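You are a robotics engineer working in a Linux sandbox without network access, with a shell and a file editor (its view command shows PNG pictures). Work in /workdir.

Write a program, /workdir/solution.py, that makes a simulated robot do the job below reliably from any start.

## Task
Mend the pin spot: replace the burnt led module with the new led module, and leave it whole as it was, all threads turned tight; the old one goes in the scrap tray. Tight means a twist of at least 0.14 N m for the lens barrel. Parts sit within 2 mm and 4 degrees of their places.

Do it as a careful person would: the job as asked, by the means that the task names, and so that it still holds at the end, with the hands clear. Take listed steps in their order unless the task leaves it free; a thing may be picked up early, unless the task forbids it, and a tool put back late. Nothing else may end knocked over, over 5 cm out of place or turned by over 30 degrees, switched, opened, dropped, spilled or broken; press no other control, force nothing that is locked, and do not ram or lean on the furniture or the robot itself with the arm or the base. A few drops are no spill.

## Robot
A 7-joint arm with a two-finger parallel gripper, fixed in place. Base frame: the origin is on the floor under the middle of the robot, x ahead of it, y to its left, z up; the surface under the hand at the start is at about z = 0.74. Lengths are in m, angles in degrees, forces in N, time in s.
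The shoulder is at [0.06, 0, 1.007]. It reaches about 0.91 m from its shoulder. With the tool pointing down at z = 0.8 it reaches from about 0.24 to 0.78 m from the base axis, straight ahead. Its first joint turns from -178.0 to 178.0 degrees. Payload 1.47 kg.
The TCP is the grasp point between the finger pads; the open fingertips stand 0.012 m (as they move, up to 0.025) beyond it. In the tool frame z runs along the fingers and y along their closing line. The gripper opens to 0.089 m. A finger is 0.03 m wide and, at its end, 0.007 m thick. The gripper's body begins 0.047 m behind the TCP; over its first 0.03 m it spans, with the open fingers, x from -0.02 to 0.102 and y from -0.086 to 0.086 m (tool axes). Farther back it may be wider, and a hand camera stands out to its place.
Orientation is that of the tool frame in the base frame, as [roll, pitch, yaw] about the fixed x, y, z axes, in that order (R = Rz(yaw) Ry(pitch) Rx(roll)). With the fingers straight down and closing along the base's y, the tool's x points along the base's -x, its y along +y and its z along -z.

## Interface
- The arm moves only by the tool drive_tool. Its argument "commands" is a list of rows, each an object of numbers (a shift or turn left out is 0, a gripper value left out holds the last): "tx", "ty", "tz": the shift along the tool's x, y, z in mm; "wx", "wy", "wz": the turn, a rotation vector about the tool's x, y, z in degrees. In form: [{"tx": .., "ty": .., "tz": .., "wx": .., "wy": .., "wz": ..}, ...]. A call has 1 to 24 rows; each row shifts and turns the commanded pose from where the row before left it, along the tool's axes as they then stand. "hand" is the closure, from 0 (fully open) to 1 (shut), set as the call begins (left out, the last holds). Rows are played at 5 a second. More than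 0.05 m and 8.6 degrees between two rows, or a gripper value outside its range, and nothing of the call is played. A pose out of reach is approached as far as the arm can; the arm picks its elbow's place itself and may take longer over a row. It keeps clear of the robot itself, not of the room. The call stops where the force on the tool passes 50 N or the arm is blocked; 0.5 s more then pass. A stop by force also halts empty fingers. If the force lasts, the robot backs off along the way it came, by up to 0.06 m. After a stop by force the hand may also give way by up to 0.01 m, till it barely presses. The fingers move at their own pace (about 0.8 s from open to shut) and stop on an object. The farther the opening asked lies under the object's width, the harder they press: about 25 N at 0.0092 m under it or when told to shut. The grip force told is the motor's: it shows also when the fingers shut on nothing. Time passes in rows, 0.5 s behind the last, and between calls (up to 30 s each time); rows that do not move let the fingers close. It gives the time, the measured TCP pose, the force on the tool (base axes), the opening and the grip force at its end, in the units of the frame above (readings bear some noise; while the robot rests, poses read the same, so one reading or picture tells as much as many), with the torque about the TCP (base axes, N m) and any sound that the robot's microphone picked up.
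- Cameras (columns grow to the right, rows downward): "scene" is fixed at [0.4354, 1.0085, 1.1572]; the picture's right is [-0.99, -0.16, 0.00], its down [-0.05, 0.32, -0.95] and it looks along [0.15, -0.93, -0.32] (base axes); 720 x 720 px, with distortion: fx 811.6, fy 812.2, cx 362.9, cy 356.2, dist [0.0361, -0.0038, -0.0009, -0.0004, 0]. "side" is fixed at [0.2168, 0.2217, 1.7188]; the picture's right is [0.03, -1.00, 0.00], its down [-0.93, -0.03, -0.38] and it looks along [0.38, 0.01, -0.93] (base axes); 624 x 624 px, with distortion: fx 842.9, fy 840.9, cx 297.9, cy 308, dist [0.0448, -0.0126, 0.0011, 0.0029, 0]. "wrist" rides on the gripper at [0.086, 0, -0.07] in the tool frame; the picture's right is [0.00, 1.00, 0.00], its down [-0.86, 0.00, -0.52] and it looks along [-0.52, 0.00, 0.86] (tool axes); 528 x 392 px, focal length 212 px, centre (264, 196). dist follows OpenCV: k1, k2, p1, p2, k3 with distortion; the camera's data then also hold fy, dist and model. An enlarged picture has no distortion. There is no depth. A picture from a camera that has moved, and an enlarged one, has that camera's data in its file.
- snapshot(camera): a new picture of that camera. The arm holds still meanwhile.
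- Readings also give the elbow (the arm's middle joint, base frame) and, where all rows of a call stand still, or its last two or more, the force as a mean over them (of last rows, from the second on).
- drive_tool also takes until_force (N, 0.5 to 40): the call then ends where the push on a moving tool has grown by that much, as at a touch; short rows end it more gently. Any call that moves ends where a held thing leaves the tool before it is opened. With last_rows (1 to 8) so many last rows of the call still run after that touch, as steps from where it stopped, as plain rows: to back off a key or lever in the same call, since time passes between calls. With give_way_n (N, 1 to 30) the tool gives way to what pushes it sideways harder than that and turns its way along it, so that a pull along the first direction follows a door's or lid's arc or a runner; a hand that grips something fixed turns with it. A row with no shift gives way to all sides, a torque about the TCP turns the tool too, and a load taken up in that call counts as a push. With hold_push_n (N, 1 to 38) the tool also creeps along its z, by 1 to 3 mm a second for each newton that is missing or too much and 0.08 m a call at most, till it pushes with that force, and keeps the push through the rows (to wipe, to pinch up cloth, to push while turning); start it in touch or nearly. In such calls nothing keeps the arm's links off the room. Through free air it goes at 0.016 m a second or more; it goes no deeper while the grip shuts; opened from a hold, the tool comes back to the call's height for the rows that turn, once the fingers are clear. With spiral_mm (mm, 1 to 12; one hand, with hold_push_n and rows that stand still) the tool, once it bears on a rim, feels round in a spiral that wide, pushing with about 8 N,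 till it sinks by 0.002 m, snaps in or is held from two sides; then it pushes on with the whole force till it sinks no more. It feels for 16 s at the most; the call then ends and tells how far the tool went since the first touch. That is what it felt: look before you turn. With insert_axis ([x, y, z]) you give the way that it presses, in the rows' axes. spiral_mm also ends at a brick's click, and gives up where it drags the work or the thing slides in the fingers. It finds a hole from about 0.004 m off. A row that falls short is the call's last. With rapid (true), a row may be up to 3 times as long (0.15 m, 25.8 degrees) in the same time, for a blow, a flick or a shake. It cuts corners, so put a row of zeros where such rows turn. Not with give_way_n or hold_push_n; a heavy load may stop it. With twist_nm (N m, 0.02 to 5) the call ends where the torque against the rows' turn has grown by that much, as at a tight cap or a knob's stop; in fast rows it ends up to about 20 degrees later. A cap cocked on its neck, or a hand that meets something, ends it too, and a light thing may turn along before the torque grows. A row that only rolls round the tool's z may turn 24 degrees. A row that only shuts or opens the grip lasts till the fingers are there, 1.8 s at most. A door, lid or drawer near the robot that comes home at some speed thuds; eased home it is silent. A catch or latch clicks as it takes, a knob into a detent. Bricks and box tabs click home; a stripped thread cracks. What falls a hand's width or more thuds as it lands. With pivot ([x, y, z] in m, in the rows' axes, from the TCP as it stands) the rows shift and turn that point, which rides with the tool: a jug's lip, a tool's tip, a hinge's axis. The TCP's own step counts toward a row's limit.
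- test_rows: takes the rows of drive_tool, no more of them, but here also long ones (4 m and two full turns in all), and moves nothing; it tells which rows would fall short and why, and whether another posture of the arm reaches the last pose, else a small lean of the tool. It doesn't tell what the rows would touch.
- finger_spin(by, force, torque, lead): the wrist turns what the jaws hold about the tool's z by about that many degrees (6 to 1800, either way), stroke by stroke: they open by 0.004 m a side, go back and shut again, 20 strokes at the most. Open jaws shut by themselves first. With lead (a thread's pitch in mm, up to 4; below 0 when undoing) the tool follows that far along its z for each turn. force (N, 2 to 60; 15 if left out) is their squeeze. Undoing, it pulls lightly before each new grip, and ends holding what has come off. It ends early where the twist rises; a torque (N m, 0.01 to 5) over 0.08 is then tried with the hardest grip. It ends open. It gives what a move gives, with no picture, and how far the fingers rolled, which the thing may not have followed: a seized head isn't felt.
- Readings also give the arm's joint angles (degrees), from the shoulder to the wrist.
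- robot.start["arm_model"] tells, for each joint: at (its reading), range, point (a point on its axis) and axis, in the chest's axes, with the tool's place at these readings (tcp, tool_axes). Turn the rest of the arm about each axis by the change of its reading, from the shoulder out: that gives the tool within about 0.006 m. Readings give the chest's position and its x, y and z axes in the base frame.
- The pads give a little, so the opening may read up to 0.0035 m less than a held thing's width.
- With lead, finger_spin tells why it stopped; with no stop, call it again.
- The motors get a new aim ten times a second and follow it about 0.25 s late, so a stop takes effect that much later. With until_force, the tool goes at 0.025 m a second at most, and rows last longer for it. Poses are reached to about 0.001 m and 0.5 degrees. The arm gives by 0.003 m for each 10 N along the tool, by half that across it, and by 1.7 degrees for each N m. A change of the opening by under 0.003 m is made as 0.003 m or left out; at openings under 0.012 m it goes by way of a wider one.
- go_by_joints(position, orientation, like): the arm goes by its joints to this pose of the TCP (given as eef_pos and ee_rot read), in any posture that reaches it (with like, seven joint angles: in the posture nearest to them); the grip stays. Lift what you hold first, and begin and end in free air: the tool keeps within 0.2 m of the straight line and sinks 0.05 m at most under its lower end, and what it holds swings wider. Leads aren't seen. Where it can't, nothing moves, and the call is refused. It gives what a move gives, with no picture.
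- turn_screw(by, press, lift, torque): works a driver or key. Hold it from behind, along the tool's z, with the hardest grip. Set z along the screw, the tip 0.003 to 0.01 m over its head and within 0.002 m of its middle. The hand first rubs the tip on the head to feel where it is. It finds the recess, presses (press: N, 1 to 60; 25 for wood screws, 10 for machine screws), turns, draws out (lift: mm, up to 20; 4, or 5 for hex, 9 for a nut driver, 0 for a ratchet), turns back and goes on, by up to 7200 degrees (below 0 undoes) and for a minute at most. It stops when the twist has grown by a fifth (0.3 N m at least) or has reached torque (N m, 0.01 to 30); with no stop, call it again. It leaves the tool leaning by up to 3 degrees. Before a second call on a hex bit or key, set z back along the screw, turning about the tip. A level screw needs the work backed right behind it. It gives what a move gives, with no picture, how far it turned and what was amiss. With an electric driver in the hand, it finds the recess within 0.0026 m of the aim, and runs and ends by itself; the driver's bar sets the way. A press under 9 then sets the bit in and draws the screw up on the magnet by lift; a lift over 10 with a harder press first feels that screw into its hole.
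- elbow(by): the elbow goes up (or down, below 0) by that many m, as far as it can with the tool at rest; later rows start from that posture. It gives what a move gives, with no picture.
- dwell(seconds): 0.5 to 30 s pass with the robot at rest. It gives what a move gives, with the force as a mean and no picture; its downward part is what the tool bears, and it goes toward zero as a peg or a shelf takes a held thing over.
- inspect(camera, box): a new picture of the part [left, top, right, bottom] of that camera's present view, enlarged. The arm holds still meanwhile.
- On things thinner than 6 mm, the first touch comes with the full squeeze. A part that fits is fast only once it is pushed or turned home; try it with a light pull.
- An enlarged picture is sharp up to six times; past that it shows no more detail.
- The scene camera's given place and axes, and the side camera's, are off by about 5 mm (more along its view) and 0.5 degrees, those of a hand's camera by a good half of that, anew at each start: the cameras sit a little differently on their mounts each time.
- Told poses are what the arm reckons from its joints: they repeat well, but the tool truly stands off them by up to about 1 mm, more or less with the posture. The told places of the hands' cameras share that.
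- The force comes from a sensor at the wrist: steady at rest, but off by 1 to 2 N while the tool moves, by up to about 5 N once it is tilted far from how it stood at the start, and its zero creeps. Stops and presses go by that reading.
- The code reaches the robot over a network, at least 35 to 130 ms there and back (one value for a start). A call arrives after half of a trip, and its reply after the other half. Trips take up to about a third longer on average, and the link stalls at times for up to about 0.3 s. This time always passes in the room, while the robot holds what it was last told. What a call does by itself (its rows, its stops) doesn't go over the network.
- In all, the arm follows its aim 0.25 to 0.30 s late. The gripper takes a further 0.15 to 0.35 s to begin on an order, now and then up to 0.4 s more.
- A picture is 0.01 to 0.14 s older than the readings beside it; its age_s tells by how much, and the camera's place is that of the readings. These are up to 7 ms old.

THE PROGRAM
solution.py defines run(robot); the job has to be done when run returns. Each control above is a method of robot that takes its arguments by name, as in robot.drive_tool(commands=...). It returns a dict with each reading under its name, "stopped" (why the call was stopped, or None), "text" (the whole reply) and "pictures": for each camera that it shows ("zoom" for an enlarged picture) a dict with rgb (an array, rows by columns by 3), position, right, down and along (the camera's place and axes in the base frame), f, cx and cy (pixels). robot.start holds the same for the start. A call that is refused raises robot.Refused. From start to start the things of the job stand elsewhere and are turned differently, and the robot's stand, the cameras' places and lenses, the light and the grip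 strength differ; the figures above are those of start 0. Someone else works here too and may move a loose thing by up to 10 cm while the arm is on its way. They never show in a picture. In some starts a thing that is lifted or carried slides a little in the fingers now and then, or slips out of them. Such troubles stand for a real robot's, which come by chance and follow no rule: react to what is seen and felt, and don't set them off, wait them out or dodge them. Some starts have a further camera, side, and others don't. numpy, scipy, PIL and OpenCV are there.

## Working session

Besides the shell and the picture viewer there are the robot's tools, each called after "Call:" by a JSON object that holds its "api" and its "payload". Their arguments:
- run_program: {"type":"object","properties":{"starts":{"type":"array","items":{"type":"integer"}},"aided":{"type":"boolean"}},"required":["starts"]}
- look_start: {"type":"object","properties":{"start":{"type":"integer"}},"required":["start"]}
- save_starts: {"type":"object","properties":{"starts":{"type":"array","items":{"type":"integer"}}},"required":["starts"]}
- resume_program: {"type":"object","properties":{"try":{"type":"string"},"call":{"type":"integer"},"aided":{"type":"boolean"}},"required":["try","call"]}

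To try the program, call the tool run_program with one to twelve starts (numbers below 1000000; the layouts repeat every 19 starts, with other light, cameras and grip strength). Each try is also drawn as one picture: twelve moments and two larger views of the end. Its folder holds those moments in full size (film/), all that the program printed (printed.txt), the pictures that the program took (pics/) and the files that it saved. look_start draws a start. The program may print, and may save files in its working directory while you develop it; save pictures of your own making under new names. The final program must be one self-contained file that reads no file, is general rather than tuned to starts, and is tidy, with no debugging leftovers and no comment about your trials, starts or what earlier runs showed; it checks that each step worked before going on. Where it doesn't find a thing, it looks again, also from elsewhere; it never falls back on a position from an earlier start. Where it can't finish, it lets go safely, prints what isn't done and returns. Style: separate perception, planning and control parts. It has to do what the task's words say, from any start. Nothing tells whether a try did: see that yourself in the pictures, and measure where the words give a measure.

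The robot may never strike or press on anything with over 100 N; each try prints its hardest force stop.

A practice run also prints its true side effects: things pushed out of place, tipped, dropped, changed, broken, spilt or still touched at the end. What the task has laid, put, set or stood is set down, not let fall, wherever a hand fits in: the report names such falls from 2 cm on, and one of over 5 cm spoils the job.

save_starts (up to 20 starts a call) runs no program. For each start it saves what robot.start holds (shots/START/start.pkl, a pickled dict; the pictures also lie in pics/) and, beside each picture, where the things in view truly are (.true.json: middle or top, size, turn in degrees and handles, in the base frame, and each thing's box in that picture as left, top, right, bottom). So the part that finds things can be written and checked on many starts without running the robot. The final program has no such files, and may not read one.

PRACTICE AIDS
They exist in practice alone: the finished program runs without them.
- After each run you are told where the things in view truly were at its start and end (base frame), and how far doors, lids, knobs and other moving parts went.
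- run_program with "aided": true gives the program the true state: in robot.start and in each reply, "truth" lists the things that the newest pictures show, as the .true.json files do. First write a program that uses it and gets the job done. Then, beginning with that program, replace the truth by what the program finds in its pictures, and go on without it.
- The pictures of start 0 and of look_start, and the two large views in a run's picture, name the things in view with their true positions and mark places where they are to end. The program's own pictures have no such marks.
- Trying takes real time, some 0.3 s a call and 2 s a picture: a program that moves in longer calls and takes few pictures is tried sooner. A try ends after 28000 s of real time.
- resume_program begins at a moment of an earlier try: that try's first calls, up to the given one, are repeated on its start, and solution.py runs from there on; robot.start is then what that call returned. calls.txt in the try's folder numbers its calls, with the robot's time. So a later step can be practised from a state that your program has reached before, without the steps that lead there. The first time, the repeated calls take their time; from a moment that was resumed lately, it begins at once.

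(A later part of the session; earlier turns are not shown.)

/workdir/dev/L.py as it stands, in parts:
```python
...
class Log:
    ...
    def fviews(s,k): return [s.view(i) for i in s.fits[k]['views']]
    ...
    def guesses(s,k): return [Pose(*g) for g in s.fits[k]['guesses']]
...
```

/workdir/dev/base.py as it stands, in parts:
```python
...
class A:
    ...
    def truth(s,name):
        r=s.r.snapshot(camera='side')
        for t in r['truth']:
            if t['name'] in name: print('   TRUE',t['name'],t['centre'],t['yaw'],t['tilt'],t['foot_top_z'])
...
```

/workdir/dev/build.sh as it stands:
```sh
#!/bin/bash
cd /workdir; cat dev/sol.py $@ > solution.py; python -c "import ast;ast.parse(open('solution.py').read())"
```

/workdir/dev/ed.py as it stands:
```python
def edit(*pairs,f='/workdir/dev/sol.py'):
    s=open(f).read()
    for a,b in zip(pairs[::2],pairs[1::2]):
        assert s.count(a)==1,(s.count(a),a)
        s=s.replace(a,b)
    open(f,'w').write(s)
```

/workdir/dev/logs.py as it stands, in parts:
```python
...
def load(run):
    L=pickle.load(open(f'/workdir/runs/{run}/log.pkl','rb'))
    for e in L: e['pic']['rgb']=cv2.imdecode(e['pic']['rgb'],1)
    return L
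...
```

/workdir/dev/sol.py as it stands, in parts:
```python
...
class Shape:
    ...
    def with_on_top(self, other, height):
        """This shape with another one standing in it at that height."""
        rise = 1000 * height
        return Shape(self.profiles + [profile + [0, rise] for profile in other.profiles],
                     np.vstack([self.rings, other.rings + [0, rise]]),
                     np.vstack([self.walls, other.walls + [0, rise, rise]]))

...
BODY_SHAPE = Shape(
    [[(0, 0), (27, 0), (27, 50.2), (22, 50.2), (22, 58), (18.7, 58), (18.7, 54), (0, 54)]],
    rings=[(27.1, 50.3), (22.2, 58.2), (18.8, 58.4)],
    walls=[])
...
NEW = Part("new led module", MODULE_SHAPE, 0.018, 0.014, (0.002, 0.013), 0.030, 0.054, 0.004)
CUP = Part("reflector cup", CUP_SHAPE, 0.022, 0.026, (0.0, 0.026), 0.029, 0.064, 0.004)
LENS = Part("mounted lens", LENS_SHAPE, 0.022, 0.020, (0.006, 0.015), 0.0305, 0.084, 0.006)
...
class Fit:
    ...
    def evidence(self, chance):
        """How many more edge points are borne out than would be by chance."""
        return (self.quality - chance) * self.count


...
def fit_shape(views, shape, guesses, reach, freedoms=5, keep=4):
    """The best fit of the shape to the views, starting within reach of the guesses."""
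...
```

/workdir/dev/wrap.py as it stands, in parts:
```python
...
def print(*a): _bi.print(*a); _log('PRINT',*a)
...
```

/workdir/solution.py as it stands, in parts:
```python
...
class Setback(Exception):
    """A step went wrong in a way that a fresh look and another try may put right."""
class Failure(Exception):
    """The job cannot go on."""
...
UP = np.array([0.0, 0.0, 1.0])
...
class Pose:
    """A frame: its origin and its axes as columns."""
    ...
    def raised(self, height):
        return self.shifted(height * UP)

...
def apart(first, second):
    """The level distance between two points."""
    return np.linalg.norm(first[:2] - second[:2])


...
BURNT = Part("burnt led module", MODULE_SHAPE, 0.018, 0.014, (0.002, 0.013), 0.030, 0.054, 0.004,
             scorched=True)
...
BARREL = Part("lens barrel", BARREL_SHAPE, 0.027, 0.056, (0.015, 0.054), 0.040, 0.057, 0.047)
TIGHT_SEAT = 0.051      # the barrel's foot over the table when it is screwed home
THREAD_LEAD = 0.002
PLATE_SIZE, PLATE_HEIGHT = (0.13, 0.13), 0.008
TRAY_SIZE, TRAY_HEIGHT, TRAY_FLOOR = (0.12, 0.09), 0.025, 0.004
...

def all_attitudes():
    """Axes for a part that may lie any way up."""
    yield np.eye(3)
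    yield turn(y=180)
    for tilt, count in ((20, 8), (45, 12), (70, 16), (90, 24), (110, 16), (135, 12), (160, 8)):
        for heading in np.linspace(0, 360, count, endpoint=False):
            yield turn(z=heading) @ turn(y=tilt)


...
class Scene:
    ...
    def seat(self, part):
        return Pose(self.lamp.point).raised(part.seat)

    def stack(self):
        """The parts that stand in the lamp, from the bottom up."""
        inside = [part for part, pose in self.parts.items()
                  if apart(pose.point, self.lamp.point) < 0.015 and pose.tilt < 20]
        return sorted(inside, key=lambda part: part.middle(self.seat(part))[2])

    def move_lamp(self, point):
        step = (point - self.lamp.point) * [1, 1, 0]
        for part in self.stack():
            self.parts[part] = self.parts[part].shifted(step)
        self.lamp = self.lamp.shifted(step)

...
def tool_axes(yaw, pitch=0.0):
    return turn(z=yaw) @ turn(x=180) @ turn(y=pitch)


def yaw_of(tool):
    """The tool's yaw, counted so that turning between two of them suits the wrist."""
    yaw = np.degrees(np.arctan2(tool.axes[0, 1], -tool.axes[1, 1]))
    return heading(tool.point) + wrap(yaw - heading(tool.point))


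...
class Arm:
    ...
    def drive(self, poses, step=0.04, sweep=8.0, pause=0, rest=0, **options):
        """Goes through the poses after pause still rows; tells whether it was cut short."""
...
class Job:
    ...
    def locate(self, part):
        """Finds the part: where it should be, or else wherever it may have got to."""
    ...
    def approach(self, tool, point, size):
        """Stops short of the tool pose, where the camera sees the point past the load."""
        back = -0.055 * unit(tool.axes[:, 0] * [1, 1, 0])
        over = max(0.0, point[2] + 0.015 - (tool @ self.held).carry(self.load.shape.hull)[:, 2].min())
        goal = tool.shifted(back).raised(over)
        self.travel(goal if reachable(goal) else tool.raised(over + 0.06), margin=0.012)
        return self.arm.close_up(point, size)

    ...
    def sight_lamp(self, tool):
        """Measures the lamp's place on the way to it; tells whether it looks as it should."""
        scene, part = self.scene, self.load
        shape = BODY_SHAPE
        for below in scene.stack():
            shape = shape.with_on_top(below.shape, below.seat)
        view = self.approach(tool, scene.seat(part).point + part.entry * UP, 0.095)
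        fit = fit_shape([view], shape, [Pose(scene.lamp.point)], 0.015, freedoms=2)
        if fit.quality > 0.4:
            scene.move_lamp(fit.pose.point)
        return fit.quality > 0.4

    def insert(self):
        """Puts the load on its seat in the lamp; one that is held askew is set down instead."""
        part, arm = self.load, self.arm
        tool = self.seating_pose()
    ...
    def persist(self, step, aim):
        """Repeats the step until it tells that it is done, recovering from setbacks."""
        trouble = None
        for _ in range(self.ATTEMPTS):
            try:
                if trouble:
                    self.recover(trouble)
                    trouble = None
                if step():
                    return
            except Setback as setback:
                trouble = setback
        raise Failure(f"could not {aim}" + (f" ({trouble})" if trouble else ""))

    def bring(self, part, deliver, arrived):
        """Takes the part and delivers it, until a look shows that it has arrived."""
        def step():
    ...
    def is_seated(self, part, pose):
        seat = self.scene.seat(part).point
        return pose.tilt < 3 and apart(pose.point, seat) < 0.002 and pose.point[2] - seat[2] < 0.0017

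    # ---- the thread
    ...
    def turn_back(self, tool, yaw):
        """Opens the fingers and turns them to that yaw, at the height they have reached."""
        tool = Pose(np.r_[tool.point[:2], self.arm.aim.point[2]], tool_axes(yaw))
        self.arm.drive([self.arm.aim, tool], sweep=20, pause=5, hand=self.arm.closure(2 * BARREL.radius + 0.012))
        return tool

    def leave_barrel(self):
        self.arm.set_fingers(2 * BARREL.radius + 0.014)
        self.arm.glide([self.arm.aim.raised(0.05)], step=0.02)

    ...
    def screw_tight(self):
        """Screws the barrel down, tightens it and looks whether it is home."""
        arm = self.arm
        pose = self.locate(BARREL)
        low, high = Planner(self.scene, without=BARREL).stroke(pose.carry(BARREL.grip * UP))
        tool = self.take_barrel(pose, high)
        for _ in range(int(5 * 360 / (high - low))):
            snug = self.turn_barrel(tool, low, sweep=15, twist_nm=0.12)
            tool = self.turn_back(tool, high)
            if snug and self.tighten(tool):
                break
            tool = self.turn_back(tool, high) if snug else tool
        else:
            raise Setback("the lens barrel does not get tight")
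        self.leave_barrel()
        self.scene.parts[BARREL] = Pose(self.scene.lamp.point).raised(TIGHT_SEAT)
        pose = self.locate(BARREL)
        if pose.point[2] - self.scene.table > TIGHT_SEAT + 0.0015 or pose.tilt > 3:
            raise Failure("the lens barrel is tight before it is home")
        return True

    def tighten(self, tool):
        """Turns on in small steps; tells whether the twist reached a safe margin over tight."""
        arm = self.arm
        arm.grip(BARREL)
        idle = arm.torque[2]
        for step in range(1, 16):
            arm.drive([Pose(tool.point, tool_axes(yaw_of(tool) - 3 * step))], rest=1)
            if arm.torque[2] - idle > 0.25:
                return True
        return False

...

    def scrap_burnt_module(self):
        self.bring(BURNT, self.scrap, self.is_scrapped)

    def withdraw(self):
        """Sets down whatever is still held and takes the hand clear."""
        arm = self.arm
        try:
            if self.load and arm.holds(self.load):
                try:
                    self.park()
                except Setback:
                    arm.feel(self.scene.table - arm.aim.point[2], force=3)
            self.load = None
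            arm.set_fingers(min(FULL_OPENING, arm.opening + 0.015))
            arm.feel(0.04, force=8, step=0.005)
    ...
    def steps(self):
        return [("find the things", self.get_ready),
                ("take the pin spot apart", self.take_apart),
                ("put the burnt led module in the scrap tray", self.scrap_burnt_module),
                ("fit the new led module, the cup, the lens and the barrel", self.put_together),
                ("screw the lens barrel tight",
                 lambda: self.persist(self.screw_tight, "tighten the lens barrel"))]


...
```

```bash
cd /workdir; cat > dev/stackcheck.py <<'E'
from L import *
import sys,glob,os
order=[NEW,CUP,LENS]
shapes=[BODY_SHAPE]
for p in order: shapes.append(shapes[-1].with_on_top(p.shape,p.seat))
for run in sys.argv[1:]:
  for d in sorted(glob.glob(f'/workdir/runs/{run}*')):
    if not os.path.exists(d+'/log.pkl'): continue
    L=Log(os.path.basename(d)+'/../'+os.path.basename(d)) if 0 else Log.__new__(Log)
    L.d=pickle.load(open(d+'/log.pkl','rb')); L.fits=L.d['fits']; L._v={}
    ks=[k for k,f in enumerate(L.fits) if f['tag'].startswith('sight_lamp')]
    for k in ks:
        n=len(L.fits[k]['raw'][0])-1
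        v=L.fviews(k); g=L.guesses(k)[:1]
        fs=[fit_shape(v,s,g,0.015,freedoms=2) for s in shapes]
        tb=v[0].truth.get('pin spot body') or next((t for nme,t in v[0].truth.items() if 'body' in nme),None)
        print(os.path.basename(d),k,'n',n,' '.join(('*' if i==n else ' ')+'%.2f/%4.0f'%(f.quality,f.evidence(0.3)) for i,f in enumerate(fs)),'shift',np.round(1000*(fs[n].pose.point-g[0].point)[:2],1), tb and tb['centre'], np.round(fs[n].pose.point[:2],4))
E
cd dev; python stackcheck.py 014 009 010
```

```text
014_start0 20 n 0 *0.63/  71  0.47/  56  0.29/  -4  0.32/   4 shift [ 0.4 -0.2] [0.59, 0.3, 0.769] [0.5904 0.2998]
014_start0 24 n 1  0.51/  45 *0.64/ 111  0.32/   6  0.33/   6 shift [-0.1  0.4] [0.59, 0.3, 0.769] [0.5903 0.3003]
014_start0 28 n 2  0.33/   6  0.32/   5 *0.64/ 105  0.33/   7 shift [ 0. -0.] [0.59, 0.3, 0.769] [0.5903 0.3003]
014_start0 32 n 3  0.36/  13  0.24/ -19  0.31/   3 *0.79/ 109 shift [0.1 0. ] [0.59, 0.3, 0.769] [0.5904 0.3003]
014_start1 20 n 0 *0.52/  48  0.40/  33  0.25/ -15  0.30/   0 shift [-0.1  0. ] [0.64, 0.15, 0.769] [0.64   0.1495]
014_start1 24 n 1  0.54/  52 *0.62/ 106  0.30/   1  0.32/   5 shift [0.7 0.1] [0.64, 0.15, 0.769] [0.6406 0.1496]
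014_start1 28 n 2  0.34/   8  0.24/ -20 *0.49/  57  0.25/ -12 shift [0.  0.3] [0.64, 0.15, 0.769] [0.6407 0.1499]
014_start1 32 n 3  0.33/   6  0.22/ -26  0.23/ -23 *0.71/  96 shift [0.1 0.7] [0.64, 0.15, 0.769] [0.6408 0.1506]
014_start12 20 n 0 *0.54/  52  0.41/  37  0.13/ -53  0.26/  -9 shift [-0.   0.1] [0.69, 0.1, 0.769] [0.6899 0.1004]
014_start12 24 n 1  0.47/  37 *0.53/  77  0.27/  -8  0.19/ -27 shift [ 0.4 -0.2] [0.69, 0.1, 0.769] [0.6903 0.1002]
014_start12 29 n 2  0.31/   2  0.25/ -17 *0.46/  48  0.25/ -12 shift [0.1 0.4] [0.69, 0.1, 0.769] [0.6904 0.1006]
014_start12 33 n 3  0.23/ -15  0.19/ -37  0.22/ -24 *0.61/  71 shift [ 0.3 -0.1] [0.69, 0.1, 0.769] [0.6906 0.1005]
014_start6 20 n 0 *0.55/  53  0.42/  40  0.27/  -8  0.31/   2 shift [0.4 0.1] [0.64, 0.25, 0.769] [0.6403 0.2502]
014_start6 24 n 1  0.54/  51 *0.62/ 104  0.31/   3  0.33/   7 shift [0.3 0.3] [0.64, 0.25, 0.769] [0.6406 0.2505]
014_start6 28 n 2  0.30/  -0  0.23/ -23 *0.45/  46  0.30/   0 shift [0.3 0.5] [0.64, 0.25, 0.769] [0.6409 0.251 ]
014_start6 32 n 3  0.31/   2  0.22/ -26  0.29/  -2 *0.70/  88 shift [0.5 0.5] [0.64, 0.25, 0.769] [0.6414 0.2515]Traceback (most recent call last):
  File "/workdir/dev/stackcheck.py", line 10, in <module>
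    L.d=pickle.load(open(d+'/log.pkl','rb')); L.fits=L.d['fits']; L._v={}
                                                     ~~~^^^^^^^^
TypeError: list indices must be integers or slices, not str
```

```bash
cd /workdir; for s in 0 1 6 12; do echo == $s; grep -n "tighten<\|turn_barrel<screw" runs/014_start$s/trace.txt | tail -14 | cut -c1-200; tail -c 1500 runs/014_start$s/printed.txt | tail -5; done; ls runs/014_start0
```

```text
== 0
305:248 turn_barrel<screw_tight 1 {'hand': 0.62} 409.3 [0.5903, 0.3002, 0.8327] [179.8, -0.3, -170.2] F [-0.5, 0.7, 0.5] Tz 0.0 w 0.0524 24.3   J [24.7, 35.1, 5.9, 90.8, -3.8, 54.5, -158.0]
307:249 turn_barrel<screw_tight 8 {'twist_nm': 0.12} 411.6 [0.5899, 0.2999, 0.8322] [179.9, -0.4, 69.7] F [-2.4, 0.1, 0.0] Tz -0.01 w 0.0524 25.1   J [43.5, 35.9, -17.5, 91.5, 12.7, 54.3, -47.9]
309:251 turn_barrel<screw_tight 1 {'hand': 0.62} 416.3 [0.5905, 0.3002, 0.8326] [179.8, 0.0, -170.3] F [-0.6, 0.0, 0.7] Tz 0.0 w 0.0524 25.0   J [24.8, 35.0, 5.9, 91.0, -4.0, 54.2, -157.8]
310:252 turn_barrel<screw_tight 8 {'twist_nm': 0.12} 418.6 [0.5897, 0.2996, 0.8318] [179.9, 0.0, 69.5] F [-3.3, -1.1, 4.0] Tz 0.03 w 0.0524 24.8   J [43.3, 36.0, -17.2, 91.2, 12.2, 54.6, -47.4]
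313:254 turn_barrel<screw_tight 1 {'hand': 0.62} 423.6 [0.5905, 0.3002, 0.8317] [-180.0, 0.2, -170.3] F [-0.8, 0.6, 0.1] Tz -0.01 w 0.0524 24.9   J [25.3, 35.0, 5.2, 91.2, -3.8, 53.8, -157.8]
314:255 turn_barrel<screw_tight 8 {'twist_nm': 0.12} 425.8 [0.5898, 0.2993, 0.8311] [-179.9, -0.2, 69.4] F [-4.0, -2.5, 4.0] Tz 0.03 w 0.0524 24.4   J [42.1, 35.8, -15.8, 91.3, 11.6, 54.4, -47.0]
317:257 turn_barrel<screw_tight 1 {'hand': 0.62} 430.7 [0.5902, 0.3004, 0.8303] [-180.0, 0.1, -170.3] F [-0.1, -0.3, -0.1] Tz 0.01 w 0.0524 24.7   J [23.5, 35.2, 7.5, 91.3, -5.5, 53.8, -156.8]
318:258 turn_barrel<screw_tight 8 {'twist_nm': 0.12} 433.1 [0.59, 0.3002, 0.8297] [180.0, -0.2, 79.9] F [-1.5, 0.4, 0.1] Tz -0.19 w 0.0524 24.8 stopped in row 8: the torque grew by the amount asked; t
320:260 tighten<screw_tight 1 {'hand': 0.62} 437.6 [0.5901, 0.3003, 0.8298] [-180.0, 0.1, -169.8] F [-0.5, 0.0, 0.8] Tz 0.02 w 0.0536 24.7   J [22.2, 35.3, 9.1, 91.3, -6.6, 53.8, -156.6]
321:261 tighten<screw_tight 2  438.6 [0.5901, 0.3003, 0.8298] [-180.0, 0.1, -172.5] F [-0.7, 0.0, 0.2] Tz 0.2 w 0.0536 24.5   J [22.6, 35.3, 8.7, 91.3, -6.3, 53.7, -154.1]
322:262 tighten<screw_tight 2  439.7 [0.5901, 0.3003, 0.8298] [180.0, 0.1, -175.7] F [-0.6, 0.2, 0.5] Tz 0.23 w 0.0536 24.7   J [23.0, 35.2, 8.2, 91.3, -5.9, 53.7, -151.1]
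323:263 tighten<screw_tight 2  440.8 [0.5901, 0.3003, 0.8297] [-180.0, 0.1, -178.6] F [-0.4, 0.3, 0.3] Tz 0.25 w 0.0536 24.5   J [23.4, 35.2, 7.7, 91.3, -5.6, 53.7, -148.4]
324:264 tighten<screw_tight 2  441.8 [0.5901, 0.3003, 0.8297] [180.0, 0.1, 178.5] F [-0.6, 0.0, 0.3] Tz 0.22 w 0.0536 24.5   J [23.8, 35.2, 7.2, 91.3, -5.3, 53.7, -145.8]
325:265 tighten<screw_tight 2  442.9 [0.59, 0.3003, 0.8297] [180.0, 0.2, 176.0] F [-0.2, 0.1, 0.2] Tz 0.47 w 0.054 25.1   J [24.1, 35.2, 6.8, 91.3, -5.0, 53.7, -143.4]
The pin spot is mended and the burnt led module is in the scrap tray.
== 1
307:243 turn_barrel<screw_tight 1 {'hand': 0.62} 385.2 [0.641, 0.15, 0.8335] [180.0, 0.2, 174.7] F [0.2, -0.4, 0.8] Tz 0.01 w 0.054 27.8   J [10.2, 33.0, 5.2, 94.2, -3.7, 52.8, -157.9]
308:244 turn_barrel<screw_tight 8 {'twist_nm': 0.12} 387.4 [0.6402, 0.1497, 0.8328] [179.9, 0.2, 54.3] F [-1.1, -0.4, 3.1] Tz 0.04 w 0.054 27.7   J [27.9, 34.1, -16.4, 93.8, 11.0, 53.8, -46.7]
310:246 turn_barrel<screw_tight 1 {'hand': 0.62} 392.1 [0.6407, 0.1499, 0.8326] [-179.7, 0.1, 174.6] F [0.1, -0.7, 0.5] Tz 0.01 w 0.054 27.9   J [9.5, 33.2, 6.2, 94.0, -4.6, 53.0, -157.1]
311:247 turn_barrel<screw_tight 8 {'twist_nm': 0.12} 394.3 [0.6406, 0.1497, 0.8321] [-179.9, 0.2, 54.3] F [-0.1, -0.2, 2.6] Tz -0.03 w 0.054 28.1   J [28.9, 34.5, -17.6, 93.7, 12.2, 54.0, -47.4]
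314:249 turn_barrel<screw_tight 1 {'hand': 0.62} 398.7 [0.641, 0.15, 0.8316] [-179.9, 0.3, 174.7] F [0.0, -0.3, 0.3] Tz 0.01 w 0.054 27.7   J [10.4, 33.1, 5.0, 94.4, -3.8, 52.5, -157.8]
315:250 turn_barrel<screw_tight 8 {'twist_nm': 0.12} 400.9 [0.6406, 0.1497, 0.8311] [-180.0, 0.1, 54.5] F [-0.9, 0.0, 2.8] Tz -0.03 w 0.054 27.3   J [27.9, 34.3, -16.4, 93.9, 11.3, 53.6, -47.1]
318:252 turn_barrel<screw_tight 1 {'hand': 0.62} 405.3 [0.641, 0.15, 0.8313] [-179.9, -0.1, 174.4] F [0.6, 0.5, 0.6] Tz 0.02 w 0.054 27.3   J [9.3, 33.4, 6.3, 93.9, -4.4, 53.1, -157.2]
319:253 turn_barrel<screw_tight 8 {'twist_nm': 0.12} 407.6 [0.6405, 0.1497, 0.8308] [180.0, 0.0, 68.1] F [0.4, 0.5, 1.2] Tz -0.17 w 0.054 27.6 stopped in row 8: the torque grew by the amount asked; th
321:255 tighten<screw_tight 1 {'hand': 0.62} 412.4 [0.6405, 0.1501, 0.8311] [-179.9, -0.1, 174.8] F [0.3, 0.7, 0.6] Tz 0.03 w 0.0524 28.1   J [9.6, 33.3, 5.9, 94.0, -4.1, 53.0, -157.8]
322:256 tighten<screw_tight 2  413.4 [0.6405, 0.1501, 0.8311] [-179.9, -0.1, 172.2] F [0.4, 0.2, 0.0] Tz 0.22 w 0.0524 27.8   J [10.0, 33.3, 5.5, 94.0, -3.8, 53.0, -155.4]
323:257 tighten<screw_tight 2  414.5 [0.6405, 0.1501, 0.8311] [-179.9, -0.1, 169.3] F [0.3, -0.3, 0.2] Tz 0.23 w 0.0524 27.9   J [10.4, 33.3, 5.0, 94.0, -3.5, 52.9, -152.6]
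324:258 tighten<screw_tight 2  415.5 [0.6405, 0.1501, 0.8311] [-179.9, -0.1, 166.4] F [0.4, -0.4, 0.4] Tz 0.24 w 0.0524 28.0   J [10.8, 33.3, 4.5, 94.0, -3.1, 52.9, -149.9]
325:259 tighten<screw_tight 2  416.5 [0.6405, 0.1501, 0.8311] [-179.9, -0.1, 163.1] F [0.5, -0.1, 0.2] Tz 0.23 w 0.0524 28.0   J [11.2, 33.2, 4.0, 94.0, -2.8, 52.9, -146.9]
326:260 tighten<screw_tight 2  417.5 [0.6405, 0.1501, 0.831] [-179.9, 0.0, 161.0] F [0.6, -0.7, 0.3] Tz 0.73 w 0.0524 28.4   J [11.5, 33.3, 3.7, 94.0, -2.7, 52.9, -144.8]
The pin spot is mended and the burnt led module is in the scrap tray.
== 6
309:246 turn_barrel<screw_tight 1 {'hand': 0.62} 395.9 [0.641, 0.2504, 0.8323] [-179.9, 0.4, -176.5] F [0.3, -1.2, 0.5] Tz 0.01 w 0.0536 27.4   J [16.0, 39.7, 9.8, 83.8, -7.7, 56.9, -155.7]
310:247 turn_barrel<screw_tight 8 {'twist_nm': 0.12} 398.1 [0.64, 0.2495, 0.8318] [180.0, 0.1, 63.3] F [-2.9, -2.6, 0.9] Tz 0.0 w 0.0532 28.1   J [32.3, 40.0, -12.1, 83.6, 9.2, 57.5, -45.2]
313:249 turn_barrel<screw_tight 1 {'hand': 0.62} 403.2 [0.6411, 0.2505, 0.8314] [-179.9, 0.3, -176.6] F [0.2, -1.5, 0.4] Tz 0.01 w 0.0532 28.3   J [15.5, 39.8, 10.5, 83.8, -8.2, 56.9, -155.3]
314:250 turn_barrel<screw_tight 8 {'twist_nm': 0.12} 405.4 [0.6402, 0.2498, 0.8309] [-180.0, 0.1, 62.9] F [-3.6, -3.3, 0.6] Tz 0.03 w 0.0532 28.1   J [31.9, 40.1, -11.5, 83.5, 8.6, 57.4, -44.6]
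317:252 turn_barrel<screw_tight 1 {'hand': 0.62} 410.5 [0.6414, 0.2504, 0.8309] [-180.0, 0.2, -176.5] F [0.3, -1.1, 0.3] Tz -0.01 w 0.0532 28.2   J [14.7, 40.1, 11.6, 83.4, -8.9, 57.2, -155.1]
318:253 turn_barrel<screw_tight 8 {'twist_nm': 0.12} 412.7 [0.64, 0.2493, 0.8305] [180.0, 0.1, 80.3] F [0.9, -1.0, 1.1] Tz -0.15 w 0.0532 27.6 stopped in row 8: the torque grew by the amount asked; th
320:255 tighten<screw_tight 1 {'hand': 0.62} 417.4 [0.6405, 0.2503, 0.8308] [-179.9, 0.1, -176.4] F [0.4, -1.1, 0.5] Tz 0.01 w 0.0536 28.3   J [14.4, 40.1, 12.0, 83.5, -9.3, 57.3, -154.9]
321:256 tighten<screw_tight 2  418.4 [0.6405, 0.2503, 0.8308] [-179.9, 0.1, -179.0] F [0.7, -0.8, -0.1] Tz 0.21 w 0.0536 27.3   J [14.7, 40.1, 11.6, 83.5, -9.0, 57.3, -152.5]
322:257 tighten<screw_tight 2  419.5 [0.6405, 0.2503, 0.8307] [-179.9, 0.1, 177.8] F [0.4, -0.9, -0.3] Tz 0.21 w 0.0536 27.6   J [15.1, 40.0, 11.0, 83.5, -8.6, 57.2, -149.5]
323:258 tighten<screw_tight 2  420.6 [0.6405, 0.2503, 0.8307] [-179.9, 0.1, 175.1] F [0.5, -0.9, 0.1] Tz 0.24 w 0.0536 27.5   J [15.5, 40.0, 10.6, 83.5, -8.2, 57.2, -147.0]
324:259 tighten<screw_tight 2  421.6 [0.6405, 0.2503, 0.8307] [-179.9, 0.1, 172.2] F [0.5, -0.8, 0.0] Tz 0.23 w 0.0536 28.0   J [15.8, 40.0, 10.1, 83.5, -7.8, 57.2, -144.3]
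325:260 tighten<screw_tight 2  422.6 [0.6408, 0.2502, 0.8308] [180.0, 0.1, 168.8] F [1.1, -0.6, -0.1] Tz 0.16 w 0.0532 27.5   J [16.2, 39.9, 9.5, 83.5, -7.4, 57.1, -141.2]
326:261 tighten<screw_tight 2  423.6 [0.6406, 0.2502, 0.8308] [-179.9, 0.1, 165.8] F [0.0, -0.9, 0.2] Tz 0.04 w 0.0528 28.1   J [16.6, 39.9, 9.0, 83.5, -7.0, 57.1, -138.5]
327:262 tighten<screw_tight 2  424.6 [0.6407, 0.2502, 0.8309] [180.0, 0.1, 163.5] F [0.4, -1.2, 0.0] Tz 0.53 w 0.0519 27.7   J [16.9, 39.8, 8.7, 83.5, -6.7, 57.1, -136.3]
The pin spot is mended and the burnt led module is in the scrap tray.
== 12
323:259 turn_barrel<screw_tight 1 {'hand': 0.62} 420.8 [0.6908, 0.1003, 0.8337] [-180.0, -0.1, 168.9] F [-0.2, 0.2, 1.2] Tz 0.01 w 0.0533 25.1   J [2.4, 41.1, 9.0, 80.9, -6.9, 58.6, -156.1]
324:260 turn_barrel<screw_tight 8 {'twist_nm': 0.12} 423.0 [0.6896, 0.1, 0.8331] [180.0, 0.1, 48.5] F [-5.0, -0.7, 1.5] Tz 0.03 w 0.0533 24.8   J [18.9, 41.3, -13.5, 81.3, 10.4, 58.6, -45.3]
327:262 turn_barrel<screw_tight 1 {'hand': 0.62} 428.1 [0.691, 0.1002, 0.8333] [-179.9, 0.1, 169.1] F [0.5, 1.8, 0.8] Tz 0.01 w 0.0533 25.0   J [2.3, 41.0, 9.3, 81.1, -7.3, 58.4, -155.9]
328:263 turn_barrel<screw_tight 8 {'twist_nm': 0.12} 430.4 [0.6898, 0.1001, 0.8327] [-179.9, 0.1, 48.8] F [-5.3, -0.8, 4.2] Tz 0.02 w 0.0533 25.4   J [18.3, 41.4, -12.8, 81.1, 9.9, 58.8, -45.4]
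331:265 turn_barrel<screw_tight 1 {'hand': 0.62} 436.0 [0.6905, 0.1002, 0.8328] [179.8, 0.1, 169.2] F [1.2, 2.0, 1.9] Tz 0.02 w 0.0533 25.3   J [1.8, 41.0, 9.8, 81.5, -7.4, 58.0, -156.0]
334:266 turn_barrel<screw_tight 8 {'twist_nm': 0.12} 438.3 [0.6899, 0.1001, 0.8318] [-179.8, -0.2, 49.1] F [-2.6, 1.2, 3.6] Tz 0.03 w 0.0533 25.0   J [18.2, 41.3, -12.7, 81.5, 10.2, 58.3, -45.8]
338:268 turn_barrel<screw_tight 1 {'hand': 0.62} 444.0 [0.6908, 0.1005, 0.8307] [-179.9, 0.1, 169.0] F [0.1, -0.2, 0.4] Tz 0.0 w 0.0533 25.0   J [2.0, 41.3, 9.8, 81.2, -7.7, 58.2, -155.5]
339:269 turn_barrel<screw_tight 8 {'twist_nm': 0.12} 446.6 [0.6898, 0.1, 0.8304] [-179.8, 0.1, 48.9] F [-4.6, -1.3, 1.4] Tz 0.03 w 0.0533 24.7   J [18.0, 41.6, -12.4, 81.1, 9.6, 58.5, -45.3]
342:271 turn_barrel<screw_tight 1 {'hand': 0.62} 451.5 [0.6909, 0.1002, 0.8305] [180.0, 0.1, 169.1] F [-0.1, -0.3, 0.3] Tz 0.0 w 0.0528 25.1   J [1.5, 41.3, 10.4, 81.3, -8.1, 58.0, -155.5]
343:272 turn_barrel<screw_tight 8 {'twist_nm': 0.12} 453.8 [0.6901, 0.1003, 0.8298] [179.9, 0.1, 64.9] F [0.6, 0.8, 0.4] Tz -0.2 w 0.0521 25.1 stopped in row 8: the torque grew by the amount asked; th
345:274 tighten<screw_tight 1 {'hand': 0.62} 458.5 [0.6899, 0.1004, 0.8305] [179.8, -0.1, 169.9] F [0.9, 2.3, 1.0] Tz 0.01 w 0.054 25.3   J [-0.1, 41.4, 12.5, 81.5, -9.4, 58.2, -155.6]
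346:275 tighten<screw_tight 2  459.5 [0.6898, 0.1004, 0.8305] [179.8, -0.1, 167.3] F [1.4, 2.3, 1.6] Tz 0.24 w 0.054 25.6   J [1.6, 41.1, 10.0, 81.5, -7.5, 58.0, -154.1]
347:276 tighten<screw_tight 2  460.6 [0.6898, 0.1004, 0.8305] [179.8, -0.1, 164.2] F [1.4, 2.4, 1.6] Tz 0.25 w 0.054 24.5   J [2.0, 41.1, 9.5, 81.6, -7.1, 57.9, -151.2]
348:277 tighten<screw_tight 2  461.6 [0.6895, 0.1009, 0.8304] [179.8, 0.0, 161.6] F [0.4, 2.5, 2.4] Tz 0.39 w 0.054 24.6   J [2.3, 40.9, 9.1, 81.8, -6.7, 57.8, -148.7]
Trying again: the fingers did not close on the mounted lens.
The pin spot is mended and the burnt led module is in the scrap tray.
calls.txt
film
film.png
log.pkl
pics
printed.txt
solution.py
trace.txt
```

```bash
cd /workdir/dev; cat > /tmp/e1.py <<'E'
import sys; sys.path.insert(0,'/workdir/dev')
from ed import edit
edit('''        shape = BODY_SHAPE
        for below in scene.stack():
            shape = shape.with_on_top(below.shape, below.seat)
        view = self.approach(tool, scene.seat(part).point + part.entry * UP, 0.095)
        fit = fit_shape([view], shape, [Pose(scene.lamp.point)], 0.015, freedoms=2)
        if fit.quality > 0.4:
            scene.move_lamp(fit.pose.point)
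        return fit.quality > 0.4
''','''        view = self.approach(tool, scene.seat(part).point + part.entry * UP, 0.095)
        point = find_lamp(view, scene.stack(), scene.lamp.point)
        if point is None:
            return False
        # Parts have some play in their seats, so they mark the axis less well than the body.
        if not scene.stack() or apart(point, scene.lamp.point) > 0.0015:
            scene.move_lamp(point)
        return True
''',
'''def all_attitudes():''','''def find_lamp(view, stack, guess):
    """The foot of the lamp's axis, or None if the view does not show the whole stack in it."""
    shapes = [BODY_SHAPE]
    for part in stack:
        shapes.append(shapes[-1].with_on_top(part.shape, part.seat))
    fits = [fit_shape([view], shape, [Pose(guess)], 0.015, freedoms=2) for shape in shapes[-2:]]
    best = max(fits, key=lambda fit: fit.evidence(0.3))
    return best.pose.point if best is fits[-1] and best.quality > 0.36 else None


def all_attitudes():''',
'''apart(pose.point, seat) < 0.002 and pose.point[2] - seat[2] < 0.0017
''','''apart(pose.point, seat) < 0.0018 and pose.point[2] - seat[2] < 0.0017

    def is_home(self, barrel):
        return barrel.tilt < 3 and barrel.point[2] - self.scene.table < TIGHT_SEAT + 0.0015
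''',
'''        """Screws the barrel down, tightens it and looks whether it is home."""
        arm = self.arm
''','''        """Screws the barrel down until it is snug and then tightens it."""
''',
'''            if snug and self.tighten(tool):
                break
            tool = self.turn_back(tool, high) if snug else tool
        else:
            raise Setback("the lens barrel does not get tight")
        self.leave_barrel()
        self.scene.parts[BARREL] = Pose(self.scene.lamp.point).raised(TIGHT_SEAT)
        pose = self.locate(BARREL)
        if pose.point[2] - self.scene.table > TIGHT_SEAT + 0.0015 or pose.tilt > 3:
            raise Failure("the lens barrel is tight before it is home")
        return True
''','''            if snug:
                if self.tighten(tool):
                    self.leave_barrel()
                    self.scene.parts[BARREL] = Pose(self.scene.lamp.point).raised(TIGHT_SEAT)
                    return True
                tool = self.turn_back(tool, high)
        raise Setback("the lens barrel does not get tight")
''',
'''        for step in range(1, 16):
            arm.drive([Pose(tool.point, tool_axes(yaw_of(tool) - 3 * step))], rest=1)
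            if arm.torque[2] - idle > 0.25:
                return True
''','''        for angle in np.arange(1.5, 45, 1.5):
            arm.drive([Pose(tool.point, tool_axes(yaw_of(tool) - angle))], rest=1)
            if arm.torque[2] - idle > 2 * TIGHT_TWIST:
                return True
''',
'''THREAD_LEAD = 0.002
''','''TIGHT_TWIST = 0.14      # N m
THREAD_LEAD = 0.002
''',
'''    def scrap_burnt_module(self):
        self.bring(BURNT, self.scrap, self.is_scrapped)
''','''    def scrap_burnt_module(self):
        self.bring(BURNT, self.scrap, self.is_scrapped)

    def close_lamp(self):
        """Screws the barrel tight; if that does not bring it home, it is undone and set anew."""
        for attempt in range(3):
            if attempt:
                self.persist(self.unscrew, "unscrew the lens barrel")
                self.bring(BARREL, self.insert, self.is_seated)
            self.persist(self.screw_tight, "tighten the lens barrel")
            if self.is_home(self.persist(lambda: self.locate(BARREL), "find the lens barrel")):
                return
        raise Failure("the lens barrel gets tight before it is home")
''',
'''                ("screw the lens barrel tight",
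                 lambda: self.persist(self.screw_tight, "tighten the lens barrel"))]
''','''                ("screw the lens barrel tight", self.close_lamp),
                ("see that the burnt led module is still in the tray", self.scrap_burnt_module)]
''',
'''        """Repeats the step until it tells that it is done, recovering from setbacks."""
''','''        """Repeats the step until it gives a result, recovering from setbacks."""
''',
'''                if step():
                    return
''','''                result = step()
                if result:
                    return result
''')
E
python /tmp/e1.py; ./build.sh dev/wrap.py; grep -n "sight_lamp" /workdir/solution.py
```

```text
1173:    def sight_lamp(self, tool):
1191:        if not self.sight_lamp(tool):
1194:            if tool is None or not self.sight_lamp(tool):
```

Call:
{"api": "run_program", "payload": {"starts": [3,7,9,4,5,18], "aided": true}}

```text
start 3: the program ran to its end; ended at 499 s after 294 calls; force stops 0; side effects: none; picture: runs/015_start3/film.png
truly, at the start (base frame, m): new led module middle [0.459, 0.063, 0.747], turned 155.0 degrees; reflector cup middle [0.64, 0.2, 0.817], turned -90.0 degrees; mounted lens middle [0.64, 0.2, 0.834], turned -90.0 degrees; lens barrel middle [0.64, 0.2, 0.819], turned -90.0 degrees; burnt led module middle [0.64, 0.2, 0.801], turned -90.0 degrees; scrap top [0.632, -0.043, 0.744], turned -171.0 degrees; scrap tray middle [0.632, -0.043, 0.752], turned -171.0 degrees
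truly, at the end (base frame, m): new led module middle [0.64, 0.201, 0.801], turned 155.0 degrees; reflector cup middle [0.641, 0.201, 0.817], turned -79.0 degrees; mounted lens middle [0.641, 0.201, 0.834], turned -80.0 degrees; lens barrel middle [0.64, 0.2, 0.819], turned -107.0 degrees; burnt led module middle [0.635, -0.045, 0.751], turned -104.0 degrees; scrap top [0.632, -0.043, 0.744], turned -171.0 degrees; scrap tray middle [0.632, -0.043, 0.752], turned -171.0 degrees; pin spot body middle [0.64, 0.2, 0.769], turned -90.0 degrees
Trying again: the part slipped out of the fingers.
The pin spot is mended and the burnt led module is in the scrap tray.

start 7: the program ran to its end; ended at 458 s after 282 calls; force stops 0; side effects: none; picture: runs/015_start7/film.png
truly, at the start (base frame, m): new led module middle [0.603, 0.174, 0.747], turned 126.0 degrees; reflector cup middle [0.59, 0.3, 0.817], turned -90.0 degrees; mounted lens middle [0.59, 0.3, 0.834], turned -90.0 degrees; lens barrel middle [0.59, 0.3, 0.819], turned -90.0 degrees; burnt led module middle [0.59, 0.3, 0.801], turned -90.0 degrees; scrap top [0.496, 0.003, 0.744], turned -178.0 degrees; scrap tray middle [0.496, 0.003, 0.752], turned -178.0 degrees; pin spot body middle [0.59, 0.3, 0.769], turned -90.0 degrees
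truly, at the end (base frame, m): new led module middle [0.59, 0.3, 0.801], turned 128.0 degrees; reflector cup middle [0.591, 0.301, 0.817], turned -89.0 degrees; mounted lens middle [0.591, 0.301, 0.834], turned -91.0 degrees; lens barrel middle [0.59, 0.3, 0.819], turned 30.0 degrees; burnt led module middle [0.495, 0.001, 0.751], turned -110.0 degrees; scrap top [0.496, 0.003, 0.744], turned -178.0 degrees; scrap tray middle [0.496, 0.003, 0.752], turned -178.0 degrees
The pin spot is mended and the burnt led module is in the scrap tray.

start 9: the program ran to its end; ended at 466 s after 278 calls; force stops 0; side effects: none; picture: runs/015_start9/film.png
truly, at the start (base frame, m): new led module middle [0.434, 0.062, 0.747], turned -34.0 degrees; reflector cup middle [0.59, 0.25, 0.817], turned -90.0 degrees; mounted lens middle [0.59, 0.25, 0.834], turned -90.0 degrees; lens barrel middle [0.59, 0.25, 0.819], turned -90.0 degrees; burnt led module middle [0.59, 0.25, 0.801], turned -90.0 degrees; scrap top [0.612, -0.014, 0.744], turned -102.0 degrees
truly, at the end (base frame, m): new led module middle [0.59, 0.25, 0.801], turned -37.0 degrees; reflector cup middle [0.59, 0.25, 0.817], turned -90.0 degrees; mounted lens middle [0.59, 0.251, 0.834], turned -90.0 degrees; lens barrel middle [0.59, 0.25, 0.819], turned -89.0 degrees; burnt led module middle [0.615, -0.015, 0.751], turned -76.0 degrees; scrap top [0.612, -0.014, 0.744], turned -102.0 degrees; scrap tray middle [0.612, -0.014, 0.752], turned -102.0 degrees
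The pin spot is mended and the burnt led module is in the scrap tray.

start 4: the program ran to its end; ended at 460 s after 270 calls; force stops 0; side effects: none; picture: runs/015_start4/film.png
truly, at the start (base frame, m): new led module middle [0.653, -0.012, 0.747], turned -17.0 degrees; reflector cup middle [0.69, 0.25, 0.817], turned -90.0 degrees; mounted lens middle [0.69, 0.25, 0.834], turned -90.0 degrees; lens barrel middle [0.69, 0.25, 0.819], turned -90.0 degrees; burnt led module middle [0.69, 0.25, 0.801], turned -90.0 degrees; scrap top [0.729, 0.094, 0.744], turned 25.0 degrees
truly, at the end (base frame, m): new led module middle [0.69, 0.25, 0.801], turned -25.0 degrees; reflector cup middle [0.69, 0.251, 0.817], turned -100.0 degrees; mounted lens middle [0.69, 0.25, 0.834], turned -90.0 degrees; lens barrel middle [0.69, 0.25, 0.819], turned -95.0 degrees; burnt led module middle [0.73, 0.096, 0.751], turned -83.0 degrees; scrap top [0.729, 0.094, 0.744], turned 25.0 degrees
The pin spot is mended and the burnt led module is in the scrap tray.

start 5: the program ran to its end; ended at 453 s after 277 calls; force stops 0; side effects: none; picture: runs/015_start5/film.png
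truly, at the start (base frame, m): new led module middle [0.574, 0.075, 0.747], turned -130.0 degrees; reflector cup middle [0.69, 0.25, 0.817], turned -90.0 degrees; mounted lens middle [0.69, 0.25, 0.834], turned -90.0 degrees; lens barrel middle [0.69, 0.25, 0.819], turned -90.0 degrees; burnt led module middle [0.69, 0.25, 0.801], turned -90.0 degrees; scrap top [0.701, 0.091, 0.744], turned -73.0 degrees; scrap tray middle [0.701, 0.091, 0.752], turned -73.0 degrees; pin spot body middle [0.69, 0.25, 0.769], turned -90.0 degrees
truly, at the end (base frame, m): new led module middle [0.69, 0.251, 0.801], turned -137.0 degrees; reflector cup middle [0.69, 0.251, 0.817], turned -101.0 degrees; mounted lens middle [0.69, 0.251, 0.834], turned -90.0 degrees; lens barrel middle [0.69, 0.25, 0.819], turned -100.0 degrees; burnt led module middle [0.705, 0.094, 0.751], turned -53.0 degrees; scrap top [0.701, 0.091, 0.744], turned -73.0 degrees
The pin spot is mended and the burnt led module is in the scrap tray.

start 18: the program ran to its end; ended at 450 s after 277 calls; force stops 0; side effects: none; picture: runs/015_start18/film.png
truly, at the start (base frame, m): new led module middle [0.695, 0.184, 0.747], turned -40.0 degrees; reflector cup middle [0.64, 0.3, 0.817], turned -90.0 degrees; mounted lens middle [0.64, 0.3, 0.834], turned -90.0 degrees; lens barrel middle [0.64, 0.3, 0.819], turned -90.0 degrees; burnt led module middle [0.64, 0.3, 0.801], turned -90.0 degrees; scrap top [0.686, 0.032, 0.744], turned -108.0 degrees
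truly, at the end (base frame, m): new led module middle [0.64, 0.3, 0.801], turned -38.0 degrees; reflector cup middle [0.64, 0.3, 0.817], turned -88.0 degrees; mounted lens middle [0.64, 0.3, 0.834], turned -90.0 degrees; lens barrel middle [0.64, 0.3, 0.819], turned -89.0 degrees; burnt led module middle [0.684, 0.031, 0.751], turned -84.0 degrees; scrap top [0.686, 0.032, 0.744], turned -108.0 degrees; scrap tray middle [0.686, 0.032, 0.752], turned -108.0 degrees
The pin spot is mended and the burnt led module is in the scrap tray.
```

```bash
cd /workdir; for s in 3 7 9 4 5 18; do echo == $s; grep -c . runs/015_start$s/trace.txt; grep -n "\['" runs/015_start$s/trace.txt | grep -v MAP | cut -c1-330 | head; grep "tighten<" runs/015_start$s/trace.txt | awk -F'Tz' '{print $2}' | awk '{printf "%s ", $1}'; echo; grep "nudge\|hold_push" runs/015_start$s/trace.txt | cut -c1-170; tail -1 runs/015_start$s/trace.txt; done
```

```text
== 3
363
0.03 0.21 0.24 0.25 0.25 0.24 0.25 0.26 0.67 
cpu 25.369869467
== 7
339
-0.02 0.19 0.2 0.21 0.21 0.23 0.21 0.22 0.48 
cpu 21.114531463
== 9
345
0.01 0.19 0.21 0.22 0.24 0.23 0.26 0.24 0.26 0.32 
cpu 21.160896223
== 4
328
0.02 0.27 0.25 0.49 
cpu 21.201985783999998
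== 5
339
0.01 0.2 0.22 0.23 0.24 0.25 0.25 0.24 0.45 
cpu 21.005290628
== 18
334
0.01 0.22 0.22 0.25 0.26 0.25 0.26 0.26 0.3 
cpu 20.772945949
```

```bash
cd /workdir; grep "TRUE lens barrel\|turn_barrel" runs/015_start7/trace.txt | grep -v "'hand'" | cut -c1-170
```

```text
      TRUE lens barrel [0.59, 0.3, 0.819] foot 0.791 yaw -90.0 tilt 0
27 turn_barrel<unscrew<take_apart 6  50.8 [0.5907, 0.3008, 0.8317] [-180.0, 0.1, -170.3] F [2.3, -1.3, -0.4] Tz -0.02 w 0.052 28.0   J [15.1, 36.4, 18.2, 90.7, -13.2, 54.
30 turn_barrel<unscrew<take_apart 6  57.4 [0.5894, 0.3005, 0.8328] [179.9, -0.1, -170.5] F [-1.0, -0.7, 1.7] Tz -0.04 w 0.052 28.2   J [15.3, 36.1, 17.8, 90.9, -12.6, 55.
      TRUE lens barrel [0.59, 0.3, 0.82] foot 0.792 yaw 145.0 tilt 0
33 turn_barrel<unscrew<take_apart 6  64.0 [0.5899, 0.3006, 0.8333] [-180.0, -0.1, -170.6] F [-0.2, -0.5, -0.3] Tz 0.02 w 0.052 28.2   J [14.0, 36.4, 19.6, 90.7, -14.0, 55
      TRUE lens barrel [0.59, 0.3, 0.821] foot 0.793 yaw -95.0 tilt 0
36 turn_barrel<unscrew<take_apart 6  70.5 [0.5895, 0.3006, 0.8337] [-179.9, 0.0, -170.7] F [-0.5, -0.3, -0.2] Tz -0.04 w 0.052 27.7   J [14.5, 36.2, 19.0, 90.9, -13.6, 55
39 turn_barrel<unscrew<take_apart 6  77.5 [0.5899, 0.3005, 0.8339] [180.0, 0.0, -170.4] F [0.0, -0.5, 0.0] Tz 0.01 w 0.052 28.1   J [14.6, 36.2, 18.8, 90.8, -13.4, 55.3, 
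      TRUE lens barrel [0.59, 0.3, 0.822] foot 0.794 yaw 145.0 tilt 0
42 turn_barrel<unscrew<take_apart 6  84.3 [0.5899, 0.3006, 0.8346] [180.0, -0.1, -170.5] F [-0.3, -0.2, -0.1] Tz 0.01 w 0.052 27.9   J [14.9, 36.1, 18.4, 90.6, -13.0, 55.
      TRUE lens barrel [0.59, 0.3, 0.823] foot 0.795 yaw -95.0 tilt 0
45 turn_barrel<unscrew<take_apart 6  90.8 [0.5893, 0.3004, 0.836] [179.9, -0.1, -170.6] F [-0.3, -0.8, 0.3] Tz 0.02 w 0.0524 28.3   J [14.9, 36.0, 18.4, 90.7, -12.9, 55.5
48 turn_barrel<unscrew<take_apart 6  97.1 [0.5891, 0.3004, 0.8363] [-180.0, -0.2, -170.4] F [-2.9, -0.7, 0.8] Tz -0.02 w 0.0524 28.2   J [15.2, 35.9, 18.1, 90.6, -12.7, 5
      TRUE lens barrel [0.59, 0.3, 0.824] foot 0.796 yaw 145.0 tilt 0
53 turn_barrel<unscrew<take_apart 6  105.5 [0.5895, 0.3007, 0.8368] [-180.0, 0.1, -170.5] F [-0.1, -0.9, 0.0] Tz 0.01 w 0.0524 27.6   J [15.1, 35.7, 18.1, 90.9, -12.8, 55
      TRUE lens barrel [0.59, 0.3, 0.825] foot 0.797 yaw -95.0 tilt 0
58 turn_barrel<unscrew<take_apart 6  114.2 [0.5896, 0.3011, 0.8369] [-180.0, 0.2, -170.5] F [-0.5, -0.2, -0.4] Tz 0.0 w 0.0524 27.7   J [15.2, 35.7, 18.1, 91.0, -12.8, 55
      TRUE lens barrel [0.59, 0.301, 0.825] foot 0.797 yaw 25.0 tilt 0
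      TRUE lens barrel [0.59, 0.3, 0.828] foot 0.8 yaw 25.0 tilt 0
      TRUE lens barrel [0.59, 0.3, 0.825] foot 0.797 yaw 25.0 tilt 0
      TRUE lens barrel [0.59, 0.3, 0.836] foot 0.809 yaw 25.0 tilt 0
      TRUE lens barrel [0.502, 0.241, 0.787] foot 0.758 yaw 22.0 tilt 1
      TRUE lens barrel [0.447, 0.24, 0.777] foot 0.748 yaw 22.0 tilt 1
      TRUE lens barrel [0.445, 0.239, 0.775] foot 0.748 yaw 22.0 tilt 0
      TRUE lens barrel [0.446, 0.239, 0.768] foot 0.74 yaw 22.0 tilt 0
      TRUE lens barrel [0.445, 0.239, 0.768] foot 0.74 yaw 22.0 tilt 0
      TRUE lens barrel [0.446, 0.239, 0.78] foot 0.752 yaw 22.0 tilt 0
      TRUE lens barrel [0.632, 0.265, 0.888] foot 0.86 yaw 30.0 tilt 0
      TRUE lens barrel [0.59, 0.3, 0.88] foot 0.852 yaw 30.0 tilt 0
      TRUE lens barrel [0.59, 0.3, 0.874] foot 0.846 yaw 30.0 tilt 0
      TRUE lens barrel [0.59, 0.3, 0.825] foot 0.797 yaw 31.0 tilt 0
234 turn_barrel<screw_tight<close_lamp 8 {'twist_nm': 0.12} 368.0 [0.5897, 0.3003, 0.8365] [-179.9, -0.1, 69.5] F [-0.7, -0.2, 0.2] Tz -0.03 w 0.0532 27.0   J [45.7, 36.2
      TRUE lens barrel [0.59, 0.3, 0.824] foot 0.796 yaw -89.0 tilt 0
237 turn_barrel<screw_tight<close_lamp 8 {'twist_nm': 0.12} 374.9 [0.5895, 0.3002, 0.8356] [180.0, -0.2, 69.4] F [-1.9, -2.6, 0.9] Tz -0.01 w 0.0532 28.0   J [45.3, 36.0,
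      TRUE lens barrel [0.59, 0.3, 0.823] foot 0.796 yaw 151.0 tilt 0
240 turn_barrel<screw_tight<close_lamp 8 {'twist_nm': 0.12} 381.9 [0.5898, 0.3011, 0.8353] [179.9, -0.2, 69.5] F [-1.0, -0.3, 2.8] Tz -0.01 w 0.0532 27.9   J [44.9, 36.1,
243 turn_barrel<screw_tight<close_lamp 8 {'twist_nm': 0.12} 389.2 [0.5896, 0.3006, 0.8348] [179.9, -0.3, 69.4] F [-1.4, -1.3, 3.0] Tz -0.01 w 0.0532 27.8   J [45.5, 36.1,
      TRUE lens barrel [0.59, 0.3, 0.822] foot 0.794 yaw -91.0 tilt 0
246 turn_barrel<screw_tight<close_lamp 8 {'twist_nm': 0.12} 396.3 [0.5898, 0.3008, 0.8335] [-179.9, 0.0, 69.6] F [-0.5, -0.5, -0.1] Tz -0.04 w 0.0532 28.0   J [45.3, 36.4
      TRUE lens barrel [0.59, 0.3, 0.821] foot 0.794 yaw 150.0 tilt 0
249 turn_barrel<screw_tight<close_lamp 8 {'twist_nm': 0.12} 403.0 [0.5898, 0.3007, 0.8333] [179.9, -0.1, 69.7] F [-0.6, -0.5, 2.5] Tz 0.01 w 0.0532 27.8   J [45.6, 36.4, 
252 turn_barrel<screw_tight<close_lamp 8 {'twist_nm': 0.12} 409.9 [0.5894, 0.3001, 0.8319] [-179.9, -0.1, 69.5] F [-1.2, -3.2, 0.8] Tz -0.01 w 0.0528 28.0   J [45.6, 36.5
      TRUE lens barrel [0.59, 0.3, 0.82] foot 0.792 yaw -91.0 tilt 0
255 turn_barrel<screw_tight<close_lamp 8 {'twist_nm': 0.12} 416.6 [0.5898, 0.3003, 0.8311] [-179.8, -0.2, 69.4] F [-2.7, -1.8, 2.5] Tz -0.01 w 0.0528 28.1   J [45.7, 36.7
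      TRUE lens barrel [0.59, 0.3, 0.819] foot 0.792 yaw 148.0 tilt 0
258 turn_barrel<screw_tight<close_lamp 8 {'twist_nm': 0.12} 424.2 [0.5898, 0.3, 0.8305] [179.9, -0.2, 85.3] F [-0.8, -0.9, 0.9] Tz -0.2 w 0.052 27.6 stopped in row 8: the
```

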